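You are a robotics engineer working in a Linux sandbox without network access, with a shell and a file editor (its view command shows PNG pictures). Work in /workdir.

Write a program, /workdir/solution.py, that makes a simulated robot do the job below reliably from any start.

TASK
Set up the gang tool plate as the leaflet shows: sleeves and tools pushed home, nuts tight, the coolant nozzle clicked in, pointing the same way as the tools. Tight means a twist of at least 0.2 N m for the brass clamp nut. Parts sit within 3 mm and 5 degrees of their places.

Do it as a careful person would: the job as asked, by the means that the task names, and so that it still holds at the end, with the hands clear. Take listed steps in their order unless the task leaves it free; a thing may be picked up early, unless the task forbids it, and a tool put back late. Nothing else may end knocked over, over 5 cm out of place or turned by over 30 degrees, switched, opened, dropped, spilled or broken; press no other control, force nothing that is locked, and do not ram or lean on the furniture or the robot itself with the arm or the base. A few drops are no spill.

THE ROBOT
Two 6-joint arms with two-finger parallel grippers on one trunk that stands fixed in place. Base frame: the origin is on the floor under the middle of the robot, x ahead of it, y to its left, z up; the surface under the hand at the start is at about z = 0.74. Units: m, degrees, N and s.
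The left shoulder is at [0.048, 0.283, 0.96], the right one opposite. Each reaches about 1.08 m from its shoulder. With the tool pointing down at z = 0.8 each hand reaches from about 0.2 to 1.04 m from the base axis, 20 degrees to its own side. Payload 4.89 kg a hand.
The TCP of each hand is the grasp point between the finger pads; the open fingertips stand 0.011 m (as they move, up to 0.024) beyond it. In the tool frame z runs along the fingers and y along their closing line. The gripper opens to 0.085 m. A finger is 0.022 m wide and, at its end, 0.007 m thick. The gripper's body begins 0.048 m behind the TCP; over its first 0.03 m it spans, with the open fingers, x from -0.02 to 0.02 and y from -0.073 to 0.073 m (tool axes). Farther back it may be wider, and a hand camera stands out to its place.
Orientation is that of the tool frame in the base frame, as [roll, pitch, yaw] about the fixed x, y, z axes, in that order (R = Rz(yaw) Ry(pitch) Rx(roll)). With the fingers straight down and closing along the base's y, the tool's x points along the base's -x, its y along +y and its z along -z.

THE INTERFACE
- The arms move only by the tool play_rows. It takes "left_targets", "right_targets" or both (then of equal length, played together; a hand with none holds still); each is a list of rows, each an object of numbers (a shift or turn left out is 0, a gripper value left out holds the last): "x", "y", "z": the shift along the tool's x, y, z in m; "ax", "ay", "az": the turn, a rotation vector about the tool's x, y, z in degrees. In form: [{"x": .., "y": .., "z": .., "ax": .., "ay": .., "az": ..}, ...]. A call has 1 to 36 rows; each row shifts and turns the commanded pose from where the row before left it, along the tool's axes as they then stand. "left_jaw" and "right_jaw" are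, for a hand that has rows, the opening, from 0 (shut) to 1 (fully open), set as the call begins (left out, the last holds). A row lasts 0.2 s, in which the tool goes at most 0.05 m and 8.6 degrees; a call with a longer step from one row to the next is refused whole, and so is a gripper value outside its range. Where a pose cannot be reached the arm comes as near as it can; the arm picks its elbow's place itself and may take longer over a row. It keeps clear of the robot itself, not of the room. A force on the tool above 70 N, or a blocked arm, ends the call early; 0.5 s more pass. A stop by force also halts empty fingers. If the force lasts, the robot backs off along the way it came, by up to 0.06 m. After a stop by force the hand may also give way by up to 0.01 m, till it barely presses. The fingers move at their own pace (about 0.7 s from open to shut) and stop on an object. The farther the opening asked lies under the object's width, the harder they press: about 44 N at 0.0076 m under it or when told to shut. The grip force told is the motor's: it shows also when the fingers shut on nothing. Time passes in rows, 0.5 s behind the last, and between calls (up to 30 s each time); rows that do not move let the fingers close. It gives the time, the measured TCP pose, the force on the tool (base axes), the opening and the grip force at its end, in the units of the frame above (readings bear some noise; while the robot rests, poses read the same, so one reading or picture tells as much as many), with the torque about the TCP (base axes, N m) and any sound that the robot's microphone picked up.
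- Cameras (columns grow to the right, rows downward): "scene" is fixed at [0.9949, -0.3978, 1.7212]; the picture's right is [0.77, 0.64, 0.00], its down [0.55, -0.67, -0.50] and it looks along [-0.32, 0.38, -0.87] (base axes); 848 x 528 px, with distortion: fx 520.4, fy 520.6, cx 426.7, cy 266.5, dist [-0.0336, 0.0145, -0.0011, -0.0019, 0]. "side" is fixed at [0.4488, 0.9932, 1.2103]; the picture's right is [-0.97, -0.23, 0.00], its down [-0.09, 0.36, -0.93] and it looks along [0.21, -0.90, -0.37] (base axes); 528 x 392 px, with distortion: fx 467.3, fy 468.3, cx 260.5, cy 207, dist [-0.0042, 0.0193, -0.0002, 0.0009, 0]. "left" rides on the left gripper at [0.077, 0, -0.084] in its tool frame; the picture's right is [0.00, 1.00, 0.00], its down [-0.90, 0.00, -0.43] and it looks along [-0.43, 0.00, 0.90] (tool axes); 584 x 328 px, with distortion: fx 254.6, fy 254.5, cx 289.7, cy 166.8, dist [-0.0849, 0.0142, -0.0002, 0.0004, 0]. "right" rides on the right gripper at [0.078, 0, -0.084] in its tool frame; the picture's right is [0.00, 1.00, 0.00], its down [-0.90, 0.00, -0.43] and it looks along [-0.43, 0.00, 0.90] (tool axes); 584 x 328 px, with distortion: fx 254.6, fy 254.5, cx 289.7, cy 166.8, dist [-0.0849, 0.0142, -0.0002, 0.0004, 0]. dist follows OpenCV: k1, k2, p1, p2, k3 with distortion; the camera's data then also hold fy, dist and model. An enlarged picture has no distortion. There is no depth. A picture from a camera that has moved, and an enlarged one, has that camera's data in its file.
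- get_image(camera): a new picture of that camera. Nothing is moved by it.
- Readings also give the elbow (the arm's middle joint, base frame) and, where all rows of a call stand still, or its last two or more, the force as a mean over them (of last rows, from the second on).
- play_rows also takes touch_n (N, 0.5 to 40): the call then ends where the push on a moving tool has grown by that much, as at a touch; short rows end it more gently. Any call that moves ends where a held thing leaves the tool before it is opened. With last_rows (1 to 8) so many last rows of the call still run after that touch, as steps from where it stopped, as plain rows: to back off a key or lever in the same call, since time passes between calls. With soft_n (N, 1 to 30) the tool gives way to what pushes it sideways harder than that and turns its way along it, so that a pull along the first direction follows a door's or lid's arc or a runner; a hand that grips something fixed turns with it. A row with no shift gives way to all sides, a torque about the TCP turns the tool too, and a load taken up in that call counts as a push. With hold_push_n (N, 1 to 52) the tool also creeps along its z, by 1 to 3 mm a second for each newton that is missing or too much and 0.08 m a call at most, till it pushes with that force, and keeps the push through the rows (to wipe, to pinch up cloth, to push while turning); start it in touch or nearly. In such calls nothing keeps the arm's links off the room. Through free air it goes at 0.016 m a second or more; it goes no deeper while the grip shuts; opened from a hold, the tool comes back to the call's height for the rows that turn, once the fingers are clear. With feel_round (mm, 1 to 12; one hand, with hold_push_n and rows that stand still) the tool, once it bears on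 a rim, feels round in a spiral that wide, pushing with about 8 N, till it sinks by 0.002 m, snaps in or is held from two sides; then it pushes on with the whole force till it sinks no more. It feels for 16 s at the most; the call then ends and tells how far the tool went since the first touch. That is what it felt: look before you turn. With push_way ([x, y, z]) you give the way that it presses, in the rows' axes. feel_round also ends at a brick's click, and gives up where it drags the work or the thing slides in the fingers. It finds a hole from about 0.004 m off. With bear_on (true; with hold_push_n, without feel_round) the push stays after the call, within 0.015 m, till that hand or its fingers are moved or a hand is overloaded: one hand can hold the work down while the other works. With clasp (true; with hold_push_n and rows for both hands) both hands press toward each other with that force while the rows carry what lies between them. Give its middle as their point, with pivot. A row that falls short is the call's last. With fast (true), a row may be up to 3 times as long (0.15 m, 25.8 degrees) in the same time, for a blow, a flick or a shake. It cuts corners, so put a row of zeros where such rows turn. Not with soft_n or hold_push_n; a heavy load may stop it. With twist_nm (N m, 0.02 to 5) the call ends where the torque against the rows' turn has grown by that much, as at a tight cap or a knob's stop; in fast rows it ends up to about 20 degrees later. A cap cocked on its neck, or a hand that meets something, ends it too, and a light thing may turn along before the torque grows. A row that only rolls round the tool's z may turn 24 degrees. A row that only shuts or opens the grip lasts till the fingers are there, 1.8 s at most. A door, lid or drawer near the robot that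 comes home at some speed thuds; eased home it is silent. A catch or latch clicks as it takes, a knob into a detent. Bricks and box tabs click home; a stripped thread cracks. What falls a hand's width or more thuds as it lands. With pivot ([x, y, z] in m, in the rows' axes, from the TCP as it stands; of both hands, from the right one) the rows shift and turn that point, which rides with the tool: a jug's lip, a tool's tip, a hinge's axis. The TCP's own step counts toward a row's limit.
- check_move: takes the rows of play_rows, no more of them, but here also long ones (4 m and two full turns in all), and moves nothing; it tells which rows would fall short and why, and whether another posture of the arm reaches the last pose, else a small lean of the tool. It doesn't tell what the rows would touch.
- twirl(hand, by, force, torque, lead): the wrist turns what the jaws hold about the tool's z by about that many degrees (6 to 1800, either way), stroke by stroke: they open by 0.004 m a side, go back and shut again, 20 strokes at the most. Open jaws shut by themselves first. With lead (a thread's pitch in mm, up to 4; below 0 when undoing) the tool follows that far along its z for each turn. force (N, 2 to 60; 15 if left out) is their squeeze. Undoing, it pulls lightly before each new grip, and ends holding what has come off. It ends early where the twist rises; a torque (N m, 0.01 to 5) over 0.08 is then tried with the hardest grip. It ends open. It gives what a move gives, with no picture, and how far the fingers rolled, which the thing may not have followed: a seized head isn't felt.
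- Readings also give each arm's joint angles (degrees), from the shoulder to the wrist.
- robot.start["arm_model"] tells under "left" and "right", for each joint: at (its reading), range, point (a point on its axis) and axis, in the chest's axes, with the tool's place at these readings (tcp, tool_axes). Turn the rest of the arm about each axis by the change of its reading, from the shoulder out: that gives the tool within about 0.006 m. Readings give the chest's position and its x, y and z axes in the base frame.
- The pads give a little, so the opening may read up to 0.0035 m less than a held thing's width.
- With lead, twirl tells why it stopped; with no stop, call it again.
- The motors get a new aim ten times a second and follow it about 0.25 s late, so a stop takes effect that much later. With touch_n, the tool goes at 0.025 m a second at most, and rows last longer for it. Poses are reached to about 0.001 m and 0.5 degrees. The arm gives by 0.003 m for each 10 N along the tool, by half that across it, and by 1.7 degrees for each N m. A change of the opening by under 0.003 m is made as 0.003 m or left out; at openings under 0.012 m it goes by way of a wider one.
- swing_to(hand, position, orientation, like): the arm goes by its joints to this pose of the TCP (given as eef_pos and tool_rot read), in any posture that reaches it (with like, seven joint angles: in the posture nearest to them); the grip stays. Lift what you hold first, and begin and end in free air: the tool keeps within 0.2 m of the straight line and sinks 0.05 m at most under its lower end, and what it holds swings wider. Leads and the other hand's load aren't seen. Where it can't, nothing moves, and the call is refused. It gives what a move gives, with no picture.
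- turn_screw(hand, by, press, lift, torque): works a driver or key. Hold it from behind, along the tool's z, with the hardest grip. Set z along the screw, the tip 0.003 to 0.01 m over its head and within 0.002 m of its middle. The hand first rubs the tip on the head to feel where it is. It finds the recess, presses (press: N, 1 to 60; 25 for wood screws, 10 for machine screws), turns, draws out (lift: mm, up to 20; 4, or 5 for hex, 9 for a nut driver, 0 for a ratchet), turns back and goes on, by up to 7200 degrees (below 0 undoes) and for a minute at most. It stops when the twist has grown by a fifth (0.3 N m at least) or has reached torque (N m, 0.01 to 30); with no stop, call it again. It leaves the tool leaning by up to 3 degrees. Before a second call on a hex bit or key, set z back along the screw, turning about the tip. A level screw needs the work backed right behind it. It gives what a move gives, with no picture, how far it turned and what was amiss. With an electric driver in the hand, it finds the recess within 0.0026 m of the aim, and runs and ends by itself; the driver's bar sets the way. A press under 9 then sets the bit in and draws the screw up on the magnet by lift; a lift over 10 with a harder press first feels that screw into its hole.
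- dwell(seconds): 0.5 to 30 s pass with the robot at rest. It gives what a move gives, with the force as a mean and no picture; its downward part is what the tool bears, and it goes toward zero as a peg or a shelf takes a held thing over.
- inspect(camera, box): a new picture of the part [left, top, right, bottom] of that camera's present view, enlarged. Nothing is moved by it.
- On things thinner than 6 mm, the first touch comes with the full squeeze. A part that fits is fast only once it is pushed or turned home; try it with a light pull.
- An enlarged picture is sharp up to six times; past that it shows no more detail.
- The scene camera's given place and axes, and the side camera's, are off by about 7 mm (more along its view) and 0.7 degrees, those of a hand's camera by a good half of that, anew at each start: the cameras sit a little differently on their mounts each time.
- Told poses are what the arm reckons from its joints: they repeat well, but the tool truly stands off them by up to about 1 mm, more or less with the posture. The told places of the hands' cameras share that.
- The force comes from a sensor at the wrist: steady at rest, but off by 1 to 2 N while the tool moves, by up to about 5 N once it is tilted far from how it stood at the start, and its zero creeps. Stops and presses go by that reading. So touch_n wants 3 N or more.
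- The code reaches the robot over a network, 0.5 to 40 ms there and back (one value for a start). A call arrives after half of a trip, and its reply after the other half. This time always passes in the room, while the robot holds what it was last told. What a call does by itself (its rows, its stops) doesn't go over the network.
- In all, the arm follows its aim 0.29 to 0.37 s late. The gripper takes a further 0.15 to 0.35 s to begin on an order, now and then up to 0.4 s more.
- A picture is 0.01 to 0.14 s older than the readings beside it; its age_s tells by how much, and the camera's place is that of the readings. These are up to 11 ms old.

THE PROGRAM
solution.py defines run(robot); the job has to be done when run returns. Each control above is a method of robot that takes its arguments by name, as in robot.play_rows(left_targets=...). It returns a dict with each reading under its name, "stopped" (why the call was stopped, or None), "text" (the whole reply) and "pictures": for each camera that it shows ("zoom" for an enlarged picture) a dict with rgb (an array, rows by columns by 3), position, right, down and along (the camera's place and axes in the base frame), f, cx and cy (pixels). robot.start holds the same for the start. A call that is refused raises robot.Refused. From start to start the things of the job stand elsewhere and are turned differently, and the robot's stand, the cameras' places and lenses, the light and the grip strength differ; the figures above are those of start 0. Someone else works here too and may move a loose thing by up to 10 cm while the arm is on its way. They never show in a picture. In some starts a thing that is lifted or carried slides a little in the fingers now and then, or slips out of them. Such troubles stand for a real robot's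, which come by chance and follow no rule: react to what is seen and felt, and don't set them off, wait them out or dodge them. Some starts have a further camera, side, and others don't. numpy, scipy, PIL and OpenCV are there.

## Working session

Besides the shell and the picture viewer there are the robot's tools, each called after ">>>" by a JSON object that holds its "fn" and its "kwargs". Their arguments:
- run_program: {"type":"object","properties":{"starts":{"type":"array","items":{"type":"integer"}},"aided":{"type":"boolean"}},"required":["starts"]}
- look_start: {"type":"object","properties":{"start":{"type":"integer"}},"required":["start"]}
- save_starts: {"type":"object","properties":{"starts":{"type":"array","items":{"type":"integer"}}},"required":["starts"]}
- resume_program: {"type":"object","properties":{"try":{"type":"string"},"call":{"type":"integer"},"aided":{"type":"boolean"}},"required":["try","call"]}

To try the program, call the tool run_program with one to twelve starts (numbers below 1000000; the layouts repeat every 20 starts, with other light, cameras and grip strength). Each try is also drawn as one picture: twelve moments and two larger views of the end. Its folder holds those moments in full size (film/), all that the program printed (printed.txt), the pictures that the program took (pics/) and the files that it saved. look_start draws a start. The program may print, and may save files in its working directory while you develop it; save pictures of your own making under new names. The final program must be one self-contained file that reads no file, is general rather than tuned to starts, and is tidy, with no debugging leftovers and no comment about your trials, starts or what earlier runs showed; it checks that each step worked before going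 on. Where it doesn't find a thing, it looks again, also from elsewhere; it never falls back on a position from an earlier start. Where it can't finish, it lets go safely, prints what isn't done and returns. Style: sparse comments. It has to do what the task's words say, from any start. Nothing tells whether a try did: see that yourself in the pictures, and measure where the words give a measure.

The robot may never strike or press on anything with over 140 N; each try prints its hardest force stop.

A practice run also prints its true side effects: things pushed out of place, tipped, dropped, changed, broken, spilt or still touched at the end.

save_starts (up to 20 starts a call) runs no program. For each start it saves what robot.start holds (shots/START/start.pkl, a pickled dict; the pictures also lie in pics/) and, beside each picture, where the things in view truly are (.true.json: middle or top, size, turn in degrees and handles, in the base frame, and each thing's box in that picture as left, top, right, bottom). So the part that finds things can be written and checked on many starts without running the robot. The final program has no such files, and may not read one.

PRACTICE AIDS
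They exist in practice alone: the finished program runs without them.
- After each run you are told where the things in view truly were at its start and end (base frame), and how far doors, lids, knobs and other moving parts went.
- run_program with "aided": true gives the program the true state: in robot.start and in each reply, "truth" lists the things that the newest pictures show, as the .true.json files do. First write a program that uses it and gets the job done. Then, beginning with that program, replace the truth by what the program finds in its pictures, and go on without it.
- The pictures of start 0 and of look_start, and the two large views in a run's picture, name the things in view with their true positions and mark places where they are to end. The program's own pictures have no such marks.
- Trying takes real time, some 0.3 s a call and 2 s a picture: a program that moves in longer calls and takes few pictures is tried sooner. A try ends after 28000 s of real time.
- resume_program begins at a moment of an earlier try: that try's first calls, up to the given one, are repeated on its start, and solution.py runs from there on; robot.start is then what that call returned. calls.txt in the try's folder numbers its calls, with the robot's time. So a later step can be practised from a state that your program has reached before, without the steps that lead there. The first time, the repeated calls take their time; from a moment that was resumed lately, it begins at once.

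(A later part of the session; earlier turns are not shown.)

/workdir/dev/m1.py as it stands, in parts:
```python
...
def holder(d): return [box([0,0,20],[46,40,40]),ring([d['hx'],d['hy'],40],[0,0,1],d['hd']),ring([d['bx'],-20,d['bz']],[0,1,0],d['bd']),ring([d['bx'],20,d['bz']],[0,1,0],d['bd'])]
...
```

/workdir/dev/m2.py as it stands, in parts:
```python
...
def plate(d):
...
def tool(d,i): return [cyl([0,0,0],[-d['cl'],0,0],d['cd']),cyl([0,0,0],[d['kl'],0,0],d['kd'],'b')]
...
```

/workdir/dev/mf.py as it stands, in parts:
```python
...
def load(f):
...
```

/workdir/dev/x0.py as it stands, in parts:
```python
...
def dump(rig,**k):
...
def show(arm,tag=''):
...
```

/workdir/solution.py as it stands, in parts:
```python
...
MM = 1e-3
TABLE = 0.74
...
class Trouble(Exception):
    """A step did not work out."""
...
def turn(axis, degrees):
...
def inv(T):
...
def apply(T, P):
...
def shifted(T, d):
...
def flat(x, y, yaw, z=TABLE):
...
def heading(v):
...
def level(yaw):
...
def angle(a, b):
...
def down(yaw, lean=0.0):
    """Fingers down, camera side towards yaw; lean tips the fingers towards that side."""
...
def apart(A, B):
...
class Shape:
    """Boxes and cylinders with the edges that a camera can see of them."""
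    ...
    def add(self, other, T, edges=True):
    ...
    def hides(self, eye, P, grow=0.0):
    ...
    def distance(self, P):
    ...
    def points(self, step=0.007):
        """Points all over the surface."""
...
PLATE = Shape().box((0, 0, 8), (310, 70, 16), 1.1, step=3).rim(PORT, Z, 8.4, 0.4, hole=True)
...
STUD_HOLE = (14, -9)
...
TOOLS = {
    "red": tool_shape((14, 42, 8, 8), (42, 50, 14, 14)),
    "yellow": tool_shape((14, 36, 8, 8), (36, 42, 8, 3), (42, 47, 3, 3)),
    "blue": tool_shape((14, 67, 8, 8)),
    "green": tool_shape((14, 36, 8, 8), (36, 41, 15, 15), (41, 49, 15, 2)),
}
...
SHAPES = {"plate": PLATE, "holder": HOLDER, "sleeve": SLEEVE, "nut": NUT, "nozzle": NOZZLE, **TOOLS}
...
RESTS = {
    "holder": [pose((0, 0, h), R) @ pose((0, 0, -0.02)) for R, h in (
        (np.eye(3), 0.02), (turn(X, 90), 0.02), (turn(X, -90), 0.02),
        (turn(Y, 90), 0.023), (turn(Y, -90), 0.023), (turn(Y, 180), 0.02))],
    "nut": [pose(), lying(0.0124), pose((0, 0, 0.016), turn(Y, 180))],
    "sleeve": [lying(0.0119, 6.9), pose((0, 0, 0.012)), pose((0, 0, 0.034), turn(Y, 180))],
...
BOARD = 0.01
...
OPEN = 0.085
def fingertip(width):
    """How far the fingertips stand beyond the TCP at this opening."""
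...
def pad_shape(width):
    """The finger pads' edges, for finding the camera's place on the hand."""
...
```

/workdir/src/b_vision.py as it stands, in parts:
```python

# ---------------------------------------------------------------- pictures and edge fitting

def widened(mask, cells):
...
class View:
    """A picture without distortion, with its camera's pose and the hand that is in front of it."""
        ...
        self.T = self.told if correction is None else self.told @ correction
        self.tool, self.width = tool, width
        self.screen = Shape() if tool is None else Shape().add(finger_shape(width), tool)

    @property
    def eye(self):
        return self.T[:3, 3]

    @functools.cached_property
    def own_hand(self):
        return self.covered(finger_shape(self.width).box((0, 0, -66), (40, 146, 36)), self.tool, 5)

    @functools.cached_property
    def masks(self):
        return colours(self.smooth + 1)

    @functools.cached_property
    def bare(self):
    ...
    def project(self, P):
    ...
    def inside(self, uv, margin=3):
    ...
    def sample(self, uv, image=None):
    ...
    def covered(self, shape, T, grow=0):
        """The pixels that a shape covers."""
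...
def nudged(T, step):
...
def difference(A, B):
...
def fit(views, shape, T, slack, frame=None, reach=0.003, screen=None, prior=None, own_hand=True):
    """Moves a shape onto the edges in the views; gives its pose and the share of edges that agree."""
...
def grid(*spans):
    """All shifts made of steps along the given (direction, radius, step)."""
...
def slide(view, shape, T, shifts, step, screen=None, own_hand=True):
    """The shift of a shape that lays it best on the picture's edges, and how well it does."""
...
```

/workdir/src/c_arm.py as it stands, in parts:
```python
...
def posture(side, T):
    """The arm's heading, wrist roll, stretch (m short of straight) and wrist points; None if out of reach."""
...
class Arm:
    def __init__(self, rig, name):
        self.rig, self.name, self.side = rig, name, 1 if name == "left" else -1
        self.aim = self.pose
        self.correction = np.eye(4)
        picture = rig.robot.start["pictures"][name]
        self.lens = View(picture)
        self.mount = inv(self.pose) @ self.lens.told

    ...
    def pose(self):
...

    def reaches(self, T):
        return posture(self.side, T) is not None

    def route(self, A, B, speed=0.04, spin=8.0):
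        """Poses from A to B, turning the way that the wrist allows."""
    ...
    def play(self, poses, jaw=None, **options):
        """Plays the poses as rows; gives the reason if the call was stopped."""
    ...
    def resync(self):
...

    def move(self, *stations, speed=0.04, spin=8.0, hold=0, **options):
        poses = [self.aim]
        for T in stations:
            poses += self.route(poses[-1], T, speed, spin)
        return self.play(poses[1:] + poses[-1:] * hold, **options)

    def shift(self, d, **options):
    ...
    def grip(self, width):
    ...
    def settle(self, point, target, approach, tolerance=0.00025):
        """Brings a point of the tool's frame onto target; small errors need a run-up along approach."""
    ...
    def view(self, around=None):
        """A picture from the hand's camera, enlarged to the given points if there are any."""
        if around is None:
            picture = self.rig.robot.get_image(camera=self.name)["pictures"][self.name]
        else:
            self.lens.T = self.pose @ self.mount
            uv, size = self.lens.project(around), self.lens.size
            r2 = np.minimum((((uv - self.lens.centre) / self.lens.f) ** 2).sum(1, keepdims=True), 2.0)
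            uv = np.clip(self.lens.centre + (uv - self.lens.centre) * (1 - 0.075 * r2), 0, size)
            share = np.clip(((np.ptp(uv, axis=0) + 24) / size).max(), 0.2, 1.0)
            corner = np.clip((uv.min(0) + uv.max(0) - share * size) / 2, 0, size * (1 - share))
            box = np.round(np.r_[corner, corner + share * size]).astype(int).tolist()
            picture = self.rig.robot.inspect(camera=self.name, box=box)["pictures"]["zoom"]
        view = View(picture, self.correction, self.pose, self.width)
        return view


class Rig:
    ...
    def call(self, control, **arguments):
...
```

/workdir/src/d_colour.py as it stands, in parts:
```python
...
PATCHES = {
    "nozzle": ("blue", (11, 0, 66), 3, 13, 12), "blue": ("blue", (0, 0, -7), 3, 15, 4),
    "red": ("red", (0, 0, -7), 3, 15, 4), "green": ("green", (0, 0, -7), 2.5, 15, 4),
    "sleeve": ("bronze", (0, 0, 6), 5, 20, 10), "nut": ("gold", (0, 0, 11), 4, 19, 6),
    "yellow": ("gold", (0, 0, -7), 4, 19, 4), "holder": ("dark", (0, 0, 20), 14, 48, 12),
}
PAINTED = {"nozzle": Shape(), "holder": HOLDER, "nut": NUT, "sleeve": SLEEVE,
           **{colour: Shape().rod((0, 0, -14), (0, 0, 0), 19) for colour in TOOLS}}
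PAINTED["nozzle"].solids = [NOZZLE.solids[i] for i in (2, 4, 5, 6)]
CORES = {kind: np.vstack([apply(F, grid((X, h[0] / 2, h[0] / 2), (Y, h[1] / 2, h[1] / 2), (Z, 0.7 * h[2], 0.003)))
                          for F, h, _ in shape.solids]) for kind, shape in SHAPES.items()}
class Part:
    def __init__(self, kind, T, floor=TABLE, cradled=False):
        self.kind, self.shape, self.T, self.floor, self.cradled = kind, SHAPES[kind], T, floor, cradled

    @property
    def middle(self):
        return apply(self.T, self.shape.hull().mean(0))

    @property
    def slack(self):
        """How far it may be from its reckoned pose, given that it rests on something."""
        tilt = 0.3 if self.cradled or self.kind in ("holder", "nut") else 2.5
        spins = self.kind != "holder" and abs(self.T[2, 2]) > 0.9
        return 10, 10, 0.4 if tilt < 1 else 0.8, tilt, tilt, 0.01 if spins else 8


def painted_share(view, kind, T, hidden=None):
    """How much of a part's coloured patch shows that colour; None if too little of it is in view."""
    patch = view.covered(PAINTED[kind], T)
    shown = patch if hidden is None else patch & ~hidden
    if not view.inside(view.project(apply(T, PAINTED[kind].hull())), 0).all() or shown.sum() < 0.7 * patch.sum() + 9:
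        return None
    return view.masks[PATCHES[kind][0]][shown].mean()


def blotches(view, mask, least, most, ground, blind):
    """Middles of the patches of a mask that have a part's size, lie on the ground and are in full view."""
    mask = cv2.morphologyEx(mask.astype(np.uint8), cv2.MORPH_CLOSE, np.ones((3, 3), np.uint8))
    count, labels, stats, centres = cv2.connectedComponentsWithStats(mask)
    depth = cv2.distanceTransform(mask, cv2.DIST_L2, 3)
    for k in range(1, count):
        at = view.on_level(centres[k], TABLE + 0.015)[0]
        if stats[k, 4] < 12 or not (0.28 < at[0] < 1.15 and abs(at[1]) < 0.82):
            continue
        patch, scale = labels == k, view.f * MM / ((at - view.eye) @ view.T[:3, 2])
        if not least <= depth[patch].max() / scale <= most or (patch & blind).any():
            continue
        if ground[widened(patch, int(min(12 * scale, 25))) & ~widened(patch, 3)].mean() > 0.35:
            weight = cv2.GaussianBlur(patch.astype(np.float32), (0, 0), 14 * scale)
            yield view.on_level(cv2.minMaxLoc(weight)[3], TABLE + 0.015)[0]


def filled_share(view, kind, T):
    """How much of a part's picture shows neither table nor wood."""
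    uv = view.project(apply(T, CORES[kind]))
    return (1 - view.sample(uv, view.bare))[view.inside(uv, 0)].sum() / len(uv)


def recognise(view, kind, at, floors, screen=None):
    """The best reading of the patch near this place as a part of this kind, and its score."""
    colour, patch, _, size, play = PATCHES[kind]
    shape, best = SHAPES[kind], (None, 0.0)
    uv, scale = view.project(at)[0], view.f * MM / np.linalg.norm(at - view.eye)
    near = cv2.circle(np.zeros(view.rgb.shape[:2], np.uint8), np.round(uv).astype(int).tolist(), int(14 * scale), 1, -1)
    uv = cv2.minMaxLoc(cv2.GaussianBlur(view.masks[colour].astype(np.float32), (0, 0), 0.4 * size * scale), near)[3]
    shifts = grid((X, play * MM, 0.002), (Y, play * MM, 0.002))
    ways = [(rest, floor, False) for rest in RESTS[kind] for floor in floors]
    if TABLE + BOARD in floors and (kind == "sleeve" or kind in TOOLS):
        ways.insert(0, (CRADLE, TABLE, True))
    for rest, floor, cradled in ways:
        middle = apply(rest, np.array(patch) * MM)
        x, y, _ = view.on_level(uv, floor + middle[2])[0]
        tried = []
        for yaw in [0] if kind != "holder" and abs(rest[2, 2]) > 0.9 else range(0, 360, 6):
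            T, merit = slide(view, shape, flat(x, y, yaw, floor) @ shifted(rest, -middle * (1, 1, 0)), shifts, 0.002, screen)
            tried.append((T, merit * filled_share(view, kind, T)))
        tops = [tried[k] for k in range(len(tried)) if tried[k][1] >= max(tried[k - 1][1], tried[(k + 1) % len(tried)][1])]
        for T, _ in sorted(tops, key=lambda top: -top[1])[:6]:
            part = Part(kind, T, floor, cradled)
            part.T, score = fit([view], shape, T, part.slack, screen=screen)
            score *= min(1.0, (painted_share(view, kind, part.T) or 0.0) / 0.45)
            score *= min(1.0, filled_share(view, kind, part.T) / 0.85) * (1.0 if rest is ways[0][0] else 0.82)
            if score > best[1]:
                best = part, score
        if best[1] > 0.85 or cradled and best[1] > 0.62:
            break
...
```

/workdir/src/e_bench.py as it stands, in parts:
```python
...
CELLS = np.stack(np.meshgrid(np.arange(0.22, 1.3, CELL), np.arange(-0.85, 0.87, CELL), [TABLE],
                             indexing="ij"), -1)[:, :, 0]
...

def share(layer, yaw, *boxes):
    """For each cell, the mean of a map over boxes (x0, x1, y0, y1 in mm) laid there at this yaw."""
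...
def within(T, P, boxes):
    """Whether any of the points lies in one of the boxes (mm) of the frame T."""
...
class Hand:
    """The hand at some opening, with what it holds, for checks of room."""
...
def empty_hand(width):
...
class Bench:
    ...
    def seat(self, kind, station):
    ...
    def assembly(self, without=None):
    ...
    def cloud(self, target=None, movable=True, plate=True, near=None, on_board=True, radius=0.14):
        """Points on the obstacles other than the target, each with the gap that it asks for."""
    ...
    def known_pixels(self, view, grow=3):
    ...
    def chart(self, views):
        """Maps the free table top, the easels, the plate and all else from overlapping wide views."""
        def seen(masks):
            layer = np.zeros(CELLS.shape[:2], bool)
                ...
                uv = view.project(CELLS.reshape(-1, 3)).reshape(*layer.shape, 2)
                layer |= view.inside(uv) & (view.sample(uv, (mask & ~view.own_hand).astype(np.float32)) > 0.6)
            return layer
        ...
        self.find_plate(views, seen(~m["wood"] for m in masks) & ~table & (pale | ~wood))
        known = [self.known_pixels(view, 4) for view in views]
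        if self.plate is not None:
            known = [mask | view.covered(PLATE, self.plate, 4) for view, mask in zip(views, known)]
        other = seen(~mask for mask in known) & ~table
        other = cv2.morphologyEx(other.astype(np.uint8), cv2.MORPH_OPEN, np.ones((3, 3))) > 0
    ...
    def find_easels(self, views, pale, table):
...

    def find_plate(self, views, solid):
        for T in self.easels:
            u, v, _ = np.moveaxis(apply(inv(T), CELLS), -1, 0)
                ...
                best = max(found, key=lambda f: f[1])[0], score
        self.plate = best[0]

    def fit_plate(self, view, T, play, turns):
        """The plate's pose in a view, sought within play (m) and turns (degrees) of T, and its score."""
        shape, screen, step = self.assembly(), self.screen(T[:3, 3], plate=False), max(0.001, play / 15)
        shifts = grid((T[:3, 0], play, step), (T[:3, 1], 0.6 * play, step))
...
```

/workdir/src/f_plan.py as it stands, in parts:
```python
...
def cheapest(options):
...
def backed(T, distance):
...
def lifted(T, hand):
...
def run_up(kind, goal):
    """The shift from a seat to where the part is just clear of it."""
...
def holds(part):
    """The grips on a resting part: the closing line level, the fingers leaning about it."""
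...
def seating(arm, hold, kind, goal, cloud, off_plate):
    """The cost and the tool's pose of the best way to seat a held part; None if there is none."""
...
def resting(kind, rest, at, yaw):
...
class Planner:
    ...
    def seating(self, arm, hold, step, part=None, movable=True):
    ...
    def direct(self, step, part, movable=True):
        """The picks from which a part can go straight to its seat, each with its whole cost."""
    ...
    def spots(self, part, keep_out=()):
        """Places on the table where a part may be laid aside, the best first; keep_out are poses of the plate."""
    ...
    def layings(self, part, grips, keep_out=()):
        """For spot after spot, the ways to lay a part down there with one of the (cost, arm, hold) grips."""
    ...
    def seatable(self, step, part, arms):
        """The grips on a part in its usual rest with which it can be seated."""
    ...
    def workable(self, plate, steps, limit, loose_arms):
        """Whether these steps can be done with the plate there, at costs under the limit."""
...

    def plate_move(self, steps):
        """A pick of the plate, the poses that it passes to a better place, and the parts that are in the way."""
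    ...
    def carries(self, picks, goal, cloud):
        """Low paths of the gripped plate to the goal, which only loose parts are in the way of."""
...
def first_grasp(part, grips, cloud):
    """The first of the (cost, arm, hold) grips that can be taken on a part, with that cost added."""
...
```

View /workdir/v/a.png

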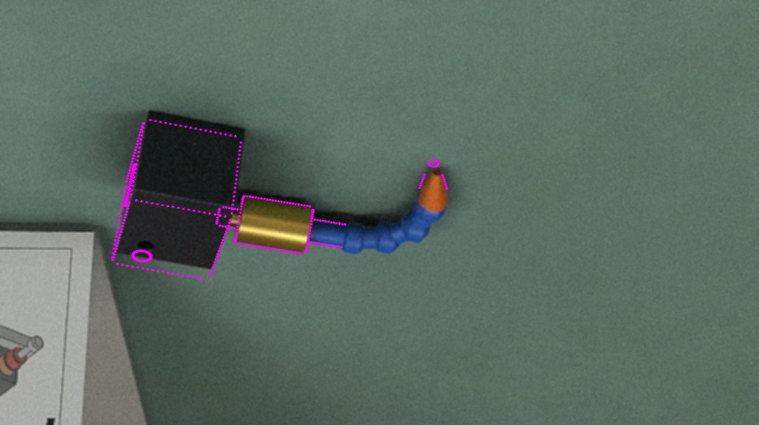

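```bash
cd /workdir && grep -h "twist at" runs/010_start17/printed.txt | cut -c1-400 | head -2; grep -h "snap" runs/012_start17/printed.txt | cut -c1-500 | head -2
python - <<'EOF'
b=open('src/b_vision.py').read()
b=b.replace('''    @functools.cached_property
    def masks(self):''','''    def carries(self, shape, T):
        """Counts a held part as a piece of the hand."""
        self.screen.add(shape, T, edges=False)
        self.own_hand |= self.covered(shape, T, 6)

    @functools.cached_property
    def masks(self):''')
open('src/b_vision.py','w').write(b)

s=open('src/d_colour.py').read()
i=s.index('def painted_share'); j=s.index('def blotches')
s=s[:i]+'''def painted_share(view, kind, T, screen=None, least=0.6):
    """How much of a part's coloured patch shows that colour; None if too little of it is in view."""
    P = apply(T, SKINS[kind][~SHAPES[kind].hides(apply(inv(T), view.eye), SKINS[kind], -0.0004)])
    uv = view.project(P)
    shown = view.inside(uv, 0) & (view.sample(uv, view.own_hand.astype(np.float32))[:, 0] < 0.5)
    if screen is not None:
        shown &= ~screen.hides(view.eye, P, -0.0002)
    if shown.mean() < least:
        return None
    return view.sample(uv[shown], view.masks[PATCHES[kind][0]].astype(np.float32)).mean()


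'''+s[j:]
s=s.replace('CORES = {','SKINS = {kind: shape.points(0.003) for kind, shape in PAINTED.items()}\nCORES = {')
s=s.replace("(painted_share(view, kind, part.T) or 0.0) / 0.45)","(painted_share(view, kind, part.T, screen, 0.4) or 0.0) / 0.4)")
s=s.replace("[view.inside(uv, 0)].sum()","[view.inside(uv, 0)].sum()")
open('src/d_colour.py','w').write(s)

e=open('src/e_bench.py').read()
i=e.index('        def seen(masks):'); j=e.index('        known = [self.known_pixels')
e=e[:i]+'''        table, wood = bare_table(views), seen(views, (view.masks["wood"] for view in views))
        self.find_easels(views, seen(views, (view.masks["pale"] for view in views)) & ~table, table)
        self.find_plate(views)
'''+e[j:]
e=e.replace("other = seen(~mask for mask in known) & ~table","other = seen(views, (~mask for mask in known)) & ~table")
e=e.replace('''    def find_plate(self, views, solid):
''','''    def find_plate(self, views):
        solid = seen(views, (~view.masks["wood"] for view in views)) & ~bare_table(views)
        solid &= seen(views, (view.masks["pale"] for view in views)) | ~seen(views, (view.masks["wood"] for view in views))
''')
e=e.replace('''        self.plate = best[0]
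''','''        self.plate = best[0]
        if self.plate is not None:
            self.loose = [part for part in self.loose
                          if self.assembly().distance(apply(inv(self.plate) @ part.T, CORES[part.kind])).min() > -0.003]
''')
e=e.replace('''def share(layer''','''def seen(views, masks):
    """The cells of the table's plane that lie in the mask in any of the views."""
    layer = np.zeros(CELLS.shape[:2], bool)
    for view, mask in zip(views, masks):
        uv = view.project(CELLS.reshape(-1, 3)).reshape(*layer.shape, 2)
        layer |= view.inside(uv) & (view.sample(uv, (mask & ~view.own_hand).astype(np.float32)) > 0.6)
    return layer


def bare_table(views):
    table = seen(views, (view.masks["table"] for view in views))
    return cv2.morphologyEx(table.astype(np.uint8), cv2.MORPH_OPEN, np.ones((2, 2))) > 0


def share(layer''')
open('src/e_bench.py','w').write(e)

c=open('src/c_arm.py').read()
c=c.replace('''        self.correction = np.eye(4)
''','''        self.correction = np.eye(4)
        self.kind = self.hold = None        # what the hand holds, and how
''')
c=c.replace('''        for T in stations:
            poses += self.route(poses[-1], T, speed, spin)
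        return self.play(poses[1:] + poses[-1:] * hold, **options)''','''        for T in stations:
            if not np.allclose(T, poses[-1], atol=1e-6):
                poses += poses[-1:] * (len(poses) > 1) + self.route(poses[-1], T, speed, spin)
        return self.play(poses[1:] or poses, **options)''').replace("spin=8.0, hold=0, **options","spin=8.0, **options")
c=c.replace('''        view = View(picture, self.correction, self.pose, self.width)
        return view''','''        return View(picture, self.correction, self.pose, self.width)''')
c=c.replace('''    def reaches(self, T):''','''    @property
    def holding(self):
        return self.hold is not None and -0.005 < self.width - self.hold.width < 0.003

    @property
    def held(self):
        return self.pose @ self.hold.G

    def reaches(self, T):''')
open('src/c_arm.py','w').write(c)
EOF
cat > src/g_eyes.py <<'EOF'


# ---------------------------------------------------------------- looking

class Moved(Trouble):
    """Something is not where it was, so the step has to be planned anew."""


LOOKOUTS = (
    ((0.5, 0.5, 1.1, 20), (0.7, 0.5, 1.1, 12), (0.82, 0.42, 1.08, -5), (0.8, 0.12, 1.08, -8),
     (0.68, 0.12, 1.1, 10), (0.5, 0.12, 1.1, 20)),
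    ((0.45, 0.32, 1.06, 15), (0.6, 0.62, 1.06, 5), (0.8, 0.58, 1.06, 0), (0.76, 0.28, 1.06, -15),
     (0.72, 0.0, 1.06, 0), (0.62, 0.3, 1.06, 15), (0.56, -0.02, 1.06, 10)),
)


def ring(at, radius):
    return [at + radius * level(a) for a in range(0, 360, 30)]


class Eyes:
    """Moves the hands about above the bench and keeps track of what their cameras show."""

    def __init__(self, robot):
        self.rig, self.bench = Rig(robot), Bench()
        self.planner = Planner(self.bench, self.rig.arms)
        self.duds = []

    def hand(self, arm, jaw=None):
        if arm.hold is None:
            return empty_hand(round(max(arm.width, jaw or 0), 3))
        return Hand(arm.hold.width, SHAPES[arm.kind], arm.hold.G)

    def travel(self, arm, goal, jaw=None):
        for other in self.rig.arms:
            if other is not arm:
                self.park(other)
        self.fly(arm, goal, jaw)

    def fly(self, arm, goal, jaw=None):
        stations = self.planner.way(arm, goal, self.hand(arm, jaw))
        if jaw is not None and stations[0][2, 3] > arm.aim[2, 3] + 0.005:
            arm.move(stations[0])
        stopped = arm.move(*stations, speed=0.04 if arm.hold is None else 0.025, jaw=jaw)
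        if arm.hold is not None and not arm.holding:
            raise Trouble(f"the {arm.kind} has slipped out of the fingers")
        if stopped or np.linalg.norm(arm.pose[:3, 3] - goal[:3, 3]) > 0.008:
            arm.resync()
            raise Trouble(f"the {arm.name} hand didn't get there: {stopped}")

    def park(self, arm):
        place = pose((0.42, 0.56 * arm.side, 1.08), down(180))
        if apart(arm.aim, place) > 0.01:
            self.fly(arm, place)

    def calibrate(self, arm):
        for x, y in ((0.55, 0.3), (0.6, 0.1), (0.65, 0.45)):
            self.travel(arm, pose((x, y * arm.side, 1.1), down(180, -10)))
            views = []
            for width in (0.02, 0.05, OPEN):
                arm.grip(width)
                views.append(arm.view(apply(arm.pose, pad_shape(width).edges[:, :3])))
            correction = calibrate(views)
            LOG("calibrate", arm.name, correction)
            if correction is not None:
                arm.correction = correction
                return

    def missing(self):
        have = collections.Counter([part.kind for part in self.bench.loose] + [kind for kind, _ in self.bench.mounted])
        return collections.Counter(kind for kind, _ in STEPS) - have

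    def survey(self):
        views, self.duds = [], []
        for lookouts in LOOKOUTS:
            for arm in self.rig.arms:
                for x, y, z, lean in lookouts:
                    self.travel(arm, pose((x, y * arm.side, z), down(180, lean)), OPEN)
                    views.append(self.scan(arm))
            self.bench.chart(views)
            LOG("survey", self, views)
            if self.bench.plate is not None and self.bench.easels and not self.missing():
                break

    def scan(self, arm):
        """Brings the list of loose parts up to date from one wide view."""
        bench, view = self.bench, arm.view()
        for part in list(bench.loose):
            shown = painted_share(view, part.kind, part.T, bench.screen(part.T[:3, 3], part), 0.9)
            if shown is not None and shown < 0.15:
                LOG("gone", part.kind, part.T, view=view)
                bench.loose.remove(part)
        blind = view.own_hand.copy()
        blind[:2], blind[-2:], blind[:, :2], blind[:, -2:] = True, True, True, True
        ground = (view.bare > 0) | (bench.plate is not None and view.covered(PLATE, bench.plate))
        for colour in ("blue", "red", "green", "bronze", "gold", "dark"):
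            kinds = [kind for kind, patch in PATCHES.items() if patch[0] == colour]
            sizes = min(PATCHES[kind][2] for kind in kinds), max(PATCHES[kind][3] for kind in kinds)
            tried = []
            while len(tried) < 8 and any(self.missing()[kind] for kind in kinds):
                known = bench.known_pixels(view)
                places = [at for at in blotches(view, view.masks[colour] & ~known & ~view.own_hand, *sizes,
                                                ground | known, widened(blind, 2))
                          if all(np.linalg.norm(at - p) > 0.015 for p in tried)
                          and sum(np.linalg.norm(at - p) < 0.02 for p in self.duds) < 3]
                if not places:
                    break
                tried.append(places[0])
                if self.identify(arm, kinds, places[0]) is None:
                    self.duds.append(places[0])
        return view

    def identify(self, arm, kinds, at, known=None):
        """Takes a close look at a patch of colour and enters the part that it belongs to."""
        bench = self.bench
        view = arm.view(ring(at, 0.045 if kinds[-1] in ("holder", "sleeve", "nut") else 0.075))
        around = view.project(ring(at, 0.028) + ring(at, 0.04))
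        floors = [floor for floor, colour in ((TABLE + BOARD, "wood"), (TABLE, "table"))
                  if view.sample(around, view.masks[colour].astype(np.float32)).mean() > 0.2]
        if bench.plate is not None and within(bench.plate, [at], [(-165, 165, -45, 45)]):
            floors.append(TABLE + 0.016)
        screen = bench.screen(at, known)
        part, score = max((recognise(view, kind, at, floors or [TABLE], screen) for kind in kinds), key=lambda f: f[1])
        LOG("identify", kinds, at, part, score, view=view)
        if score < (0.58 if known is None else 0.45):
            return None
        bench.loose = [p for p in bench.loose if p is not known and np.linalg.norm(p.middle - part.middle) > 0.018
                       and not (p.kind == part.kind and p.kind not in ("holder", "sleeve", "nut"))] + [part]
        return part

    def look(self, arm, around=None):
        """A picture for which the held part, if there is one, has been measured anew."""
        if arm.hold is None:
            return arm.view(around)
        if not arm.holding:
            raise Trouble(f"the {arm.kind} has slipped out of the fingers")
        shape = SHAPES[arm.kind]
        if around is None:
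            view = arm.view()
        else:
            view = arm.view(np.vstack([around, apply(arm.held, shape.hull())]))
            T, score = fit_held(view, arm.kind, arm.held, arm.pose)
            LOG("held", arm.kind, score, difference(inv(arm.pose) @ T, arm.hold.G), view=view, T=T)
            if score < 0.35:
                raise Trouble(f"the {arm.kind} sits oddly in the fingers")
            arm.hold = arm.hold._replace(G=inv(arm.pose) @ T)
        view.carries(shape, arm.held)
        return view

    def watch_plate(self, view, play=0.005, turns=1):
        """Updates the plate's pose; tells whether it is still about where it was."""
        T, score = self.bench.fit_plate(view, self.bench.plate, play, turns)
        LOG("plate", score, difference(T, self.bench.plate), view=view, T=T)
        if score > 0.5:
            self.bench.plate = T
        return score > 0.5

    def seek_plate(self, arm):
        x, y, _ = self.bench.plate[:3, 3]
        views, before = [], self.bench.plate
        for dx, dy in ((-0.1, 0.08), (-0.1, -0.08), (-0.2, 0)):
            T = pose((min(x + dx, 0.72), y + dy, 1.06), down(180))
            if arm.reaches(T):
                self.travel(arm, T)
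                views.append(self.look(arm))
        if views:
            self.bench.find_plate(views)
        if not views or self.bench.plate is None:
            self.bench.plate = before
            raise Trouble("the plate is not to be seen")

    def measure(self, view, step):
        """The pose on the plate of a part that has been put on; None if it isn't there."""
        (kind, _), bench = step, self.bench
        goal, (sign, length, _) = bench.seat(*step), ENTRIES[kind]
        screen = Shape().add(bench.assembly(step), bench.plate, edges=False)
        out = np.outer(np.arange(0, length, 0.5) * MM, -sign * goal[:3, 2])
        twists = {"holder": (0,), "nozzle": (0, -8, 8, -16, 16)}.get(kind, (0,))
        starts = [slide(view, SHAPES[kind], goal @ pose(R=turn(Z, a)), out, 0.001, screen)[0] for a in twists]
        slack = (0.2, 0.2, 3, 0.3, 0.3, {"holder": 2, "nozzle": 6}.get(kind, 0.01))
        T, score = max((fit([view], SHAPES[kind], T, slack, goal[:3, :3], 0.0015, screen) for T in [goal] + starts),
                       key=lambda found: found[1])
        shown = painted_share(view, kind, T, screen, 0.08)
        LOG("measure", step, score, shown, inv(goal) @ T, view=view, T=T)
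        return inv(bench.plate) @ T if score > 0.35 and (shown is None or shown > 0.3) else None


def fit_held(view, kind, T, tool):
    """The pose of a held part, which can only have slid along the pads and turned between them."""
    shape, frame = SHAPES[kind], tool[:3, :3]
    if kind != "holder":
        frame = np.stack([T[:3, 2], tool[:3, 1], np.cross(T[:3, 2], tool[:3, 1])], 1)
    roll = 3 if kind == "nozzle" else 0.05
    steady = fit([view], shape, T, (0.7, 0.2, 0.3, roll, 0.4, 0.3), frame, 0.0015)
    pads = tool @ pose((0, 0, fingertip(view.width) - 0.01))
    shifts = grid((tool[:3, 0], 0.01, 0.001), (tool[:3, 2], 0.012, 0.001))
    tried = [slide(view, shape, pads @ pose(R=turn(Y, a)) @ inv(pads) @ T, shifts, 0.001) for a in range(-36, 37, 4)]
    slid = max((fit([view], shape, start, (2, 0.2, 2, roll, 3, 0.3), frame, 0.0015)
                for start in [steady[0]] + [T for T, _ in sorted(tried, key=lambda found: -found[1])[:3]]),
               key=lambda found: found[1])
    return slid if slid[1] > steady[1] + 0.08 else steady
EOF
rm src/g_job.py; cat > src/h_job.py <<'EOF'


# ---------------------------------------------------------------- handling

NUT_TORQUE = 0.35
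THREAD_PITCH = 1.0
PATIENCE = 9


class Job(Eyes):
    def __init__(self, robot):
        super().__init__(robot)
        self.done = []
        self.failures = collections.Counter()
        self.luck = np.random.default_rng(0)

    def close_on(self, arm, kind, hold, T):
        """Shuts the fingers on a part that the tool's pose T would hold just as planned."""
        arm.grip(0)
        shift = difference(inv(arm.pose) @ T @ hold.G, hold.G) * (1, 0, 1, 0, 1, 0)
        arm.kind, arm.hold = kind, hold._replace(G=nudged(hold.G, shift))
        LOG("closed", kind, arm.width, shift)
        if not arm.holding:
            arm.grip(max(arm.width, hold.width) + 0.006)
            arm.kind = arm.hold = None
            raise Trouble(f"the fingers didn't close on the {kind}")

    def let_go(self, arm):
        arm.grip(arm.hold.width + 0.008)
        arm.kind = arm.hold = None
        self.back_off(arm)

    def back_off(self, arm):
        arm.resync()
        arm.move(backed(arm.aim, 0.03), speed=0.01)
        arm.move(backed(arm.aim, STANDOFF - 0.03))

    def reach_in(self, arm, T, start, past=0.0):
        """Moves the open hand along its axis onto T, by touch."""
        arm.settle(np.zeros(3), backed(T, start)[:3, 3], T[:3, 2], 0.0004)
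        error = arm.aim @ inv(arm.pose)
        stopped = arm.move(backed(error @ T, 0.004), speed=0.005, touch_n=6)
        stopped = stopped or arm.move(backed(error @ T, -past), speed=0.001, touch_n=4)
        short = (T[:3, 3] - arm.pose[:3, 3]) @ T[:3, 2]
        LOG("reach_in", short, stopped)
        if short > 0.0035:
            raise Trouble("the fingers met something on their way in")
        if past and not stopped:
            arm.move(error @ T)

    def fetch(self, pick):
        arm, part, H = pick.arm, pick.part, inv(pick.part.T) @ pick.T
        self.travel(arm, backed(pick.T, STANDOFF), max(pick.opening, 0.05))
        part = self.identify(arm, [part.kind], apply(part.T, np.array(PATCHES[part.kind][1]) * MM), part)
        if part is None:
            self.bench.loose.remove(pick.part)
        self.scan(arm)
        if part not in self.bench.loose:
            raise Moved(f"the {pick.part.kind} isn't where it was")
        change = difference(part.T @ H, pick.T)
        if np.linalg.norm(change[:3]) > 0.007 or np.linalg.norm(change[3:]) > 0.12 or part.cradled != pick.part.cradled:
            raise Moved(f"the {part.kind} lies differently")
        T, hull = part.T @ H, apply(part.T, part.shape.hull())
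        start = (hull[:, 2].max() + 0.004 - apply(T, empty_hand(pick.hold.width).ends)[:, 2].min()) / -T[2, 2]
        arm.move(backed(T, start), speed=0.02, jaw=pick.opening)
        arm.grip(pick.opening)
        view, screen = arm.view(hull), self.bench.screen(part.T[:3, 3], part)
        seen_at, score = fit([view], part.shape, part.T, part.slack, reach=0.002, screen=screen)
        LOG("near", part.kind, score, difference(seen_at, part.T), view=view, T=seen_at)
        if score < 0.4:
            self.back_off(arm)
            raise Moved(f"the {part.kind} has moved")
        part.T = seen_at
        T = part.T @ H
        arm.move(backed(T, start))
        self.reach_in(arm, T, start, 0.002 if part.cradled else 0.0)
        self.close_on(arm, part.kind, pick.hold, T)
        self.bench.loose.remove(part)
        arm.shift(0.015 * Z, speed=0.005)

    def lay(self, laying):
        arm, place = laying.arm, laying.T @ laying.hold.G
        self.travel(arm, lifted(place @ inv(arm.hold.G), self.hand(arm)))
        self.look(arm, [place[:3, 3]])
        T = place @ inv(arm.hold.G)
        if arm.move(shifted(T, 0.006 * Z), touch_n=6) and arm.holding:
            raise Trouble(f"something is in the way of laying the {arm.kind} down")
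        arm.shift(-0.01 * Z, speed=0.001, touch_n=3.5)
        self.bench.loose.append(laying.part)
        self.let_go(arm)

    def relocate(self, pick, laying):
        self.fetch(pick)
        self.lay(laying)

    def put_away(self, arm):
        """Lays down whatever the hand holds, or lowers it to the table as it hangs."""
        part = Part(arm.kind, arm.held)
        for options, _ in self.planner.layings(part, [(0, arm, arm.hold)]):
            if options:
                try:
                    return self.lay(options[0][2])
                except Trouble:
                    break
        if arm.holding:
            for at in itertools.islice(self.planner.spots(part), 30):
                T = lifted(shifted(arm.aim, (at - part.middle) * (1, 1, 0)), self.hand(arm))
                if arm.reaches(T):
                    self.travel(arm, T)
                    break
            arm.shift(-0.15 * Z, speed=0.003, touch_n=4)
        self.let_go(arm)

    def move_plate(self, steps):
        bench = self.bench
        pick, path, blockers = self.planner.plate_move(steps)
        LOG("plate_move", pick.arm.name, path[-1], [part.kind for part in blockers])
        if blockers:
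            for part in blockers:
                if part in bench.loose:
                    self.relocate(*self.planner.detour(part, None, path[::4] + path[-1:]))
            raise Moved("the plate's way has been cleared")
        arm, before = pick.arm, bench.plate
        self.travel(arm, backed(pick.T, STANDOFF), pick.opening)
        if not self.watch_plate(self.scan(arm)):
            self.seek_plate(arm)
        if apart(before, bench.plate) > 0.007 or self.missing():
            raise Moved("things have changed around the plate")
        T = bench.plate @ inv(pick.hold.G)
        arm.move(backed(T, 0.06))
        self.reach_in(arm, T, 0.06)
        self.close_on(arm, "plate", pick.hold, T)
        rise = (0.011 + 0.001 * sum(kind == "holder" for kind, _ in bench.mounted)) * Z
        stopped = arm.shift(rise, speed=0.004) or arm.play([shifted(P @ inv(arm.hold.G), rise) for P in path], touch_n=12)
        if arm.holding:
            arm.shift(-rise, speed=0.002, touch_n=20)
        bench.plate = flat(*arm.held[:2, 3], heading(arm.held[:3, 0]))
        LOG("carried", stopped, bench.plate)
        arm.grip(pick.opening)
        arm.kind = arm.hold = None
        self.back_off(arm)
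        if not self.watch_plate(arm.view(), 0.015, 4):
            self.seek_plate(arm)

    def bring(self, step):
        """Fetches a part for the step; None if a part first had to be laid somewhere else."""
        parts = [part for part in self.bench.loose if part.kind == step[0]]
        whim = min(self.failures[step], 3)
        pick = cheapest((pick.cost + apart(part.T, self.bench.plate) + whim * self.luck.random(), pick)
                        for part in parts for pick in self.planner.direct(step, part))
        if pick is not None:
            LOG("pick", step, pick[1].arm.name, pick[1].cost)
            self.fetch(pick[1])
            return pick[1].arm
        for part in parts:
            for thing, aim in [(blocker, None) for blocker in self.planner.blockers(step, part)] + [(part, step)]:
                try:
                    detour = self.planner.detour(thing, aim)
                except Trouble:
                    continue
                LOG("detour", step, thing.kind, detour[0].arm.name, detour[1].part.T)
                return self.relocate(*detour)
        raise Trouble(f"there is no way to get at a {step[0]}")

    def before_seat(self, arm, step):
        seated = self.planner.seating(arm, arm.hold, step)
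        if seated is None:
            raise Trouble(f"the {step[0]} can't be seated as it is held")
        return shifted(seated[1], run_up(step[0], self.bench.seat(*step)))

    def to_go(self, arm, step):
        """The way in, and how far the held part still has to go along it."""
        goal, (sign, _, _) = self.bench.seat(*step), ENTRIES[step[0]]
        return sign * goal[:3, 2], (goal[:3, 3] - arm.held[:3, 3]) @ goal[:3, 2] * sign

    def enter(self, arm, step):
        """Takes the held part to its seat and starts it in."""
        (kind, _), bench = step, self.bench
        _, length, tip = ENTRIES[kind]
        length, tip = length * MM, np.array(tip) * MM
        for attempt in range(4):
            self.travel(arm, lifted(self.before_seat(arm, step), self.hand(arm)))
            if not self.watch_plate(self.look(arm, ring(bench.seat(*step)[:3, 3], 0.08))):
                self.seek_plate(arm)
                continue
            if arm.move(self.before_seat(arm, step), speed=0.005, touch_n=8):
                continue
            goal = bench.seat(*step)
            mouth = apply(goal, tip) + run_up(kind, goal)
            if not self.watch_plate(self.look(arm, ring(mouth, 0.045)), 0.002, 0):
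                continue
            arm.move(self.before_seat(arm, step), speed=0.004)
            goal, way = bench.seat(*step), self.to_go(arm, step)[0]
            arm.settle(apply(arm.hold.G, tip), apply(goal, tip) - (length + 0.003) * way, way)
            arm.shift(0.0105 * way, speed=0.001, touch_n=4)
            LOG("entered", step, inv(goal) @ arm.held, arm.force)
            if self.to_go(arm, step)[1] > length - 0.0035 and arm.holding:
                arm.play([arm.aim], hold_push_n=8, feel_round=4, push_way=(way @ arm.aim[:3, :3]).round(4).tolist())
                LOG("felt", step, inv(goal) @ arm.held, arm.force, self.rig.last["text"][-400:])
            if self.to_go(arm, step)[1] < length - 0.0035 and arm.holding:
                return
            arm.shift(-0.008 * way, speed=0.004)
        raise Trouble(f"the {kind} doesn't go in")

    def push_home(self, arm, step):
        kind, clicked = step[0], False
        for force in (6, 10, 16, 24, 34, 45):
            way, left = self.to_go(arm, step)
            arm.shift((max(left, 0) + 0.002 + 0.0003 * force) * way, speed=0.002, touch_n=force)
            arm.resync()
            clicked = clicked or any(word in self.rig.last["text"] for word in ("snap", "click"))
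            left = self.to_go(arm, step)[1]
            LOG("push", step, force, inv(self.bench.seat(*step)) @ arm.held, arm.force, clicked)
            if not arm.holding or clicked or (kind != "nozzle" and left < 0.001 and force >= 10):
                break
            if kind == "holder" and left > 0.005:
                self.wiggle(arm, step)
        return clicked

    def wiggle(self, arm, step):
        """Turns a holder to and fro about its stud till it finds the dowel."""
        stud = apply(inv(arm.pose) @ arm.held, np.array((*STUD_HOLE, 0)) * MM)
        centre = pose(apply(arm.aim, stud))
        start = shifted(arm.aim, -0.002 * Z)
        arm.move(*[centre @ pose(R=turn(Z, a)) @ inv(centre) @ start for a in (3, -3, 0)], spin=1.0)

    def stays_in(self, arm, step):
        """Whether the held part withstands a light pull."""
        way, left = self.to_go(arm, step)
        pulled = arm.shift(-0.006 * way, speed=0.001, touch_n=max(4.0, 5 - arm.force @ way))
        held = bool(pulled) and arm.holding and self.to_go(arm, step)[1] < left + 0.0025
        LOG("pull", pulled, inv(self.bench.seat(*step)) @ arm.held, arm.force)
        return held

    def tighten(self, arm, step):
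        """Runs the nut down its stud; tells whether it came tight on the holder."""
        bench, hold = self.bench, holds(resting("nut", RESTS["nut"][0], (0, 0), 0))[0]
        bench.mounted[step] = inv(bench.plate) @ arm.held
        arm.kind = arm.hold = None
        for _ in range(8):
            if arm.pose[2, 2] > -0.9996 or arm.width > 0.03:
                arm.grip(0.038)
                goal = bench.seat(*step)
                height = max(0.0, (bench.plate @ bench.mounted[step])[2, 3] - goal[2, 3] - 0.001)
                R = down(heading(arm.aim[:3, 0]))
                T = pose(goal[:3, 3] + height * Z, R @ hold.G[:3, :3]) @ inv(hold.G)
                arm.move(shifted(T, 0.002 * Z), T, speed=0.002)
                arm.settle(np.zeros(3), T[:3, 3], -Z)
            text = self.rig.call("twirl", hand=arm.name, by=720, force=15, torque=NUT_TORQUE, lead=THREAD_PITCH)["text"]
            arm.resync()
            view = arm.view(ring(bench.seat(*step)[:3, 3], 0.05))
            self.watch_plate(view, 0.002, 0)
            T = self.measure(view, step)
            LOG("twirl", text[text.index("chest axes") + 70:], arm.pose)
            if T is None:
                break
            bench.mounted[step] = T
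            if "rose to the torque" in text:
                if T[2, 3] - seat(*step)[2, 3] < 0.0015:
                    self.back_off(arm)
                    return True
                self.rig.call("twirl", hand=arm.name, by=-240, force=30, lead=-THREAD_PITCH)
                arm.resync()
        arm.grip(0.038)
        self.back_off(arm)
        return False

    def regrip(self, step):
        """Takes hold again of a part that is on the plate but not home."""
        bench = self.bench
        on_plate = bench.mounted.pop(step)
        grips = self.planner.seatable(step, None, self.rig.arms)
        part = Part(step[0], bench.plate @ on_plate)
        if step[0] == "sleeve" or step[0] in TOOLS:
            part.T[:3, :3] = bench.seat(*step)[:3, :3]
        pick = first_grasp(part, grips, bench.cloud(near=part.middle))[0]
        bench.mounted[step] = on_plate
        if pick is None:
            raise Trouble(f"there is no room to take hold of the {step[0]}")
        arm, H = pick.arm, inv(bench.plate) @ pick.T
        self.travel(arm, backed(pick.T, STANDOFF), pick.opening)
        if not self.watch_plate(arm.view(ring(part.middle, 0.07))):
            self.seek_plate(arm)
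            raise Moved("the plate has moved")
        arm.move(backed(bench.plate @ H, 0.04))
        self.reach_in(arm, bench.plate @ H, 0.04)
        self.close_on(arm, step[0], pick.hold, bench.plate @ H)
        del bench.mounted[step]
        if step[0] == "nozzle":
            goal = bench.seat(*step)
            arm.move(pose(arm.held[:3, 3], goal[:3, :3]) @ inv(arm.hold.G), speed=0.002, spin=2)
        return arm

    def is_home(self, step):
        kind, T = step[0], self.bench.mounted[step]
        goal = seat(*step, None if kind == "holder" else self.bench.mounted.get(("holder", step[1])))
        error = inv(goal) @ T
        return abs(error[2, 3]) < 0.0018 and (kind not in ("holder", "nozzle") or angle(error[:3, 0], X) < 3.5)

    def check(self, arm, steps):
        """Measures parts on the plate from where the hand is; tells whether they are all home."""
        bench = self.bench
        view = arm.view(np.vstack([ring(bench.seat(*step)[:3, 3], 0.06) for step in steps]))
        if not self.watch_plate(view, 0.008, 2):
            self.seek_plate(arm)
            raise Moved("the plate has moved")
        for step in steps:
            T = self.measure(view, step)
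            if T is None:
                del bench.mounted[step]
            else:
                bench.mounted[step] = T
            if step in self.done and (T is None or not self.is_home(step)):
                self.done.remove(step)
        return all(step in bench.mounted and self.is_home(step) for step in steps)

    def work(self, step):
        bench, steps = self.bench, [s for s in STEPS if s not in self.done]
        if bench.plate is None or (step not in bench.mounted and all(part.kind != step[0] for part in bench.loose)):
            self.survey()
            if bench.plate is None or all(part.kind != step[0] for part in bench.loose):
                raise Trouble(f"the {step[0]} or the plate is not to be seen")
        if not self.planner.workable(bench.plate, steps, 1.6 + 0.4 * len(bench.mounted), self.rig.arms):
            self.move_plate(steps)
            raise Moved("the plate has been moved to where there is room")
        if step in bench.mounted:
            arm = self.regrip(step)
        else:
            arm = self.bring(step)
            if arm is None:
                raise Moved("a part has been laid somewhere else")
            self.enter(arm, step)
        if step[0] == "nut":
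            arm.shift(-(self.to_go(arm, step)[1] + 0.001) * Z, speed=0.001, touch_n=4)
            fast = self.tighten(arm, step)
        else:
            clicked = self.push_home(arm, step)
            fast = step[0] != "nozzle" or clicked or self.stays_in(arm, step)
            goal = bench.seat(*step)
            way, left = self.to_go(arm, step)
            bench.mounted[step] = inv(bench.plate) @ shifted(goal, -max(left, 0) * way)
            self.let_go(arm)
        if not (self.check(arm, [step]) and fast):
            raise Trouble(f"the {step[0]} isn't home")
        self.done.append(step)

    def recover(self):
        """Frees the hands and looks at the place where things went wrong."""
        for arm in self.rig.arms:
            if arm.holding:
                self.put_away(arm)
            elif arm.aim[2, 3] < 1.03:
                if arm.hold is not None:
                    arm.grip(arm.hold.width + 0.008)
                arm.kind = arm.hold = None
                if apply(arm.pose, self.hand(arm).ends)[:, 2].min() < TABLE + CLEAR - 0.01:
                    self.back_off(arm)
                x, y, _ = arm.aim[:3, 3]
                T = pose((np.clip(x - 0.06, 0.45, 0.74), y, 1.04), down(180))
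                if arm.reaches(T):
                    self.travel(arm, T, OPEN)
                    self.scan(arm)

    def attempt(self, step, action):
        try:
            action(step)
        except Moved as news:
            LOG("moved", step, news)
            self.failures[step] += 0.3
        except Trouble as trouble:
            LOG("trouble", step, trouble)
            self.failures[step] += 1
            for _ in range(3):
                try:
                    self.recover()
                    if self.failures[step] % 3 >= 2:
                        self.survey()
                    break
                except Trouble as trouble:
                    LOG("recovery", trouble)

    def run(self):
        for arm in self.rig.arms:
            self.calibrate(arm)
        while len(self.done) < len(STEPS):
            step = next(step for step in STEPS if step not in self.done)
            if self.failures[step] >= PATIENCE:
                break
            self.attempt(step, self.work)
        for arm in self.rig.arms:
            self.park(arm)
        undone = [f"{kind} {station + 1}" for kind, station in STEPS if (kind, station) not in self.done]
        print("Not done: " + ", ".join(undone) if undone else "The gang tool plate is set up.")


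def run(robot):
    Job(robot).run()
EOF
cat > dev/hook.py <<'EOF'


import pickle, os, time as _time
DBG={'n':0,'job':None,'t0':_time.time()}
LOGF=open('log.txt','w')
def fmt(T): return str(np.round(T[:3,3]*1e3,1))+str(np.round(Rotation.from_matrix(T[:3,:3]).as_euler('xyz',degrees=True),1))
np.set_printoptions(suppress=True,linewidth=200)
def save_view(view,tag='v',**k):
    DBG['n']+=1; name='%03d_%s'%(DBG['n'],tag)
    d={k:v for k,v in view.__dict__.items() if k not in('smooth','screen','blurs','own_hand','masks','bare')}
    d['rgb']=cv2.imencode('.png',d['rgb'])[1]; d['extra']=k
    pickle.dump(d,open(name+'.pkl','wb'))
    return name[:3]
def _txt(a):
    if isinstance(a,Part): return f'{a.kind}{fmt(a.T)}{"C" if a.cradled else a.floor}'
    if isinstance(a,np.ndarray):
        if a.shape==(4,4): return fmt(a)
        if a.shape==(6,): return str(np.round(a[:3]*1e3,1))+str(np.round(np.degrees(a[3:]),1))
        return str(a.round(3))
    if isinstance(a,(float,np.floating)): return '%.3g'%a
    return str(a).replace('\n',' / ')
def _state(job):
    b=job.bench
    return dict(bench=dict(b.__dict__,loose=[(p.kind,p.T,p.floor,p.cradled) for p in b.loose]),done=list(job.done),cal=[a.correction for a in job.rig.arms],
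                aim=[a.aim for a in job.rig.arms],load=[(a.kind,a.hold and tuple(a.hold)) for a in job.rig.arms])
def LOG(tag,*a,view=None,**k):
    job=DBG['job']; n='   '
    if tag=='survey':
        n=','.join(save_view(v,'wide') for v in a[1] if not hasattr(v,'saved') and not setattr(v,'saved',1)); a=(dict(job.missing()),job.bench.plate,*job.bench.easels)
    if view is not None:
        b=job.bench; k['scene']=dict(plate=b.plate,mounted=dict(b.mounted),loose=[(p.kind,p.T) for p in b.loose],held=[(x.kind,x.held) for x in job.rig.arms if x.hold is not None])
        k['args']=[(x.kind,x.T,x.floor,x.cradled) if isinstance(x,Part) else x for x in a]; n=save_view(view,tag,**k)
    if tag in('survey','pick','detour','plate_move','trouble','moved'): pickle.dump(_state(job),open('state_%d.pkl'%DBG['calls'],'wb'))
    print(n,'c%d t%.0f'%(DBG['calls'],job.rig.last['t']),tag,*[_txt(x) for x in a],file=LOGF,flush=True)
class _Count:
    def __init__(s,r): s._r=r; DBG['calls']=0
    def __getattr__(s,k):
        v=getattr(s._r,k)
        if k in('start','Refused'): return v
        def f(**kw):
            DBG['calls']+=1; return v(**kw)
        return f
def run(robot):
    robot=_Count(robot)
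    if 'pictures' not in robot.start or 'left' not in robot.start['pictures'] or RESUME:
        robot.start['pictures']={h:robot.get_image(camera=h)['pictures'][h] for h in ('left','right')}
    job=DBG['job']=Job(robot)
    if RESUME:
        S=pickle.load(open(RESUME,'rb')); job.bench.__dict__.update(S['bench']); job.bench.loose=[Part(*p) for p in job.bench.loose]; job.done=S['done']
        for a,c,m,l in zip(job.rig.arms,S['cal'],S['aim'],S['load']): a.correction=c; a.aim=m; a.kind=l[0]; a.hold=l[1] and Hold(*l[1])
        job.calibrate=lambda arm:None
    try: job.run()
    finally: print('calls',DBG['calls'],'t',job.rig.last['t'],'real',round(_time.time()-DBG['t0']),'fail',{f'{k[0][:3]}{k[1]}':round(v,1) for k,v in job.failures.items() if v})
RESUME=None
EOF
cat > mk.sh <<'EOF'
#!/bin/bash
cd /workdir; cat src/[a-y]_*.py dev/hook.py > solution.py
[ -n "$1" ] && echo "RESUME='/workdir/runs/$1'" >> solution.py
python -m pyflakes solution.py 2>/dev/null | grep -v redefinition; python -c "import ast;ast.parse(open('solution.py').read())"; wc -l solution.py
EOF
chmod +x mk.sh; ./mk.sh; echo "LOG=lambda *a,**k:None" >> dev/base.py
python - <<'EOF'
exec(open('dev/base.py').read())
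for L in LOOKOUTS:
    print([(lambda p:p and round(p[2],3))(posture(1,pose((x,y,z),down(180,l)))) for x,y,z,l in L])
print(posture(1,pose((0.42,0.56,1.08),down(180)))[:3])
EOF
```

```text
twirl 392.0 [0.7054, 0.0664, 0.8275] F [0.1, 0.1, 0.2] T [-0.03, 0.01, -0.01] w 0.0364 0.1 the twist at the wrist rose to the torque asked for ['fingers rolled: 0.0', 'strokes: 2', 'stopped: the twist at the wrist rose to the torque asked for']
push 468.7 [0.7226, -0.1842, 0.787] F [1.5, -0.3, -4.8] T [-0.1, 0.15, 0.13] w 0.0195 38.2 stopped in row 7 (right hand): the force on the tool changed ['heard: snap']
2006 solution.py
[np.float64(0.24), np.float64(0.111), np.float64(0.098), np.float64(0.075), np.float64(0.085), np.float64(0.182)]
[np.float64(0.317), np.float64(0.223), np.float64(0.087), np.float64(0.194), np.float64(0.064), np.float64(0.182), np.float64(0.132)]
(np.float64(41.549112559488236), np.float64(-41.54911255966825), np.float64(0.36997340968866765))
```

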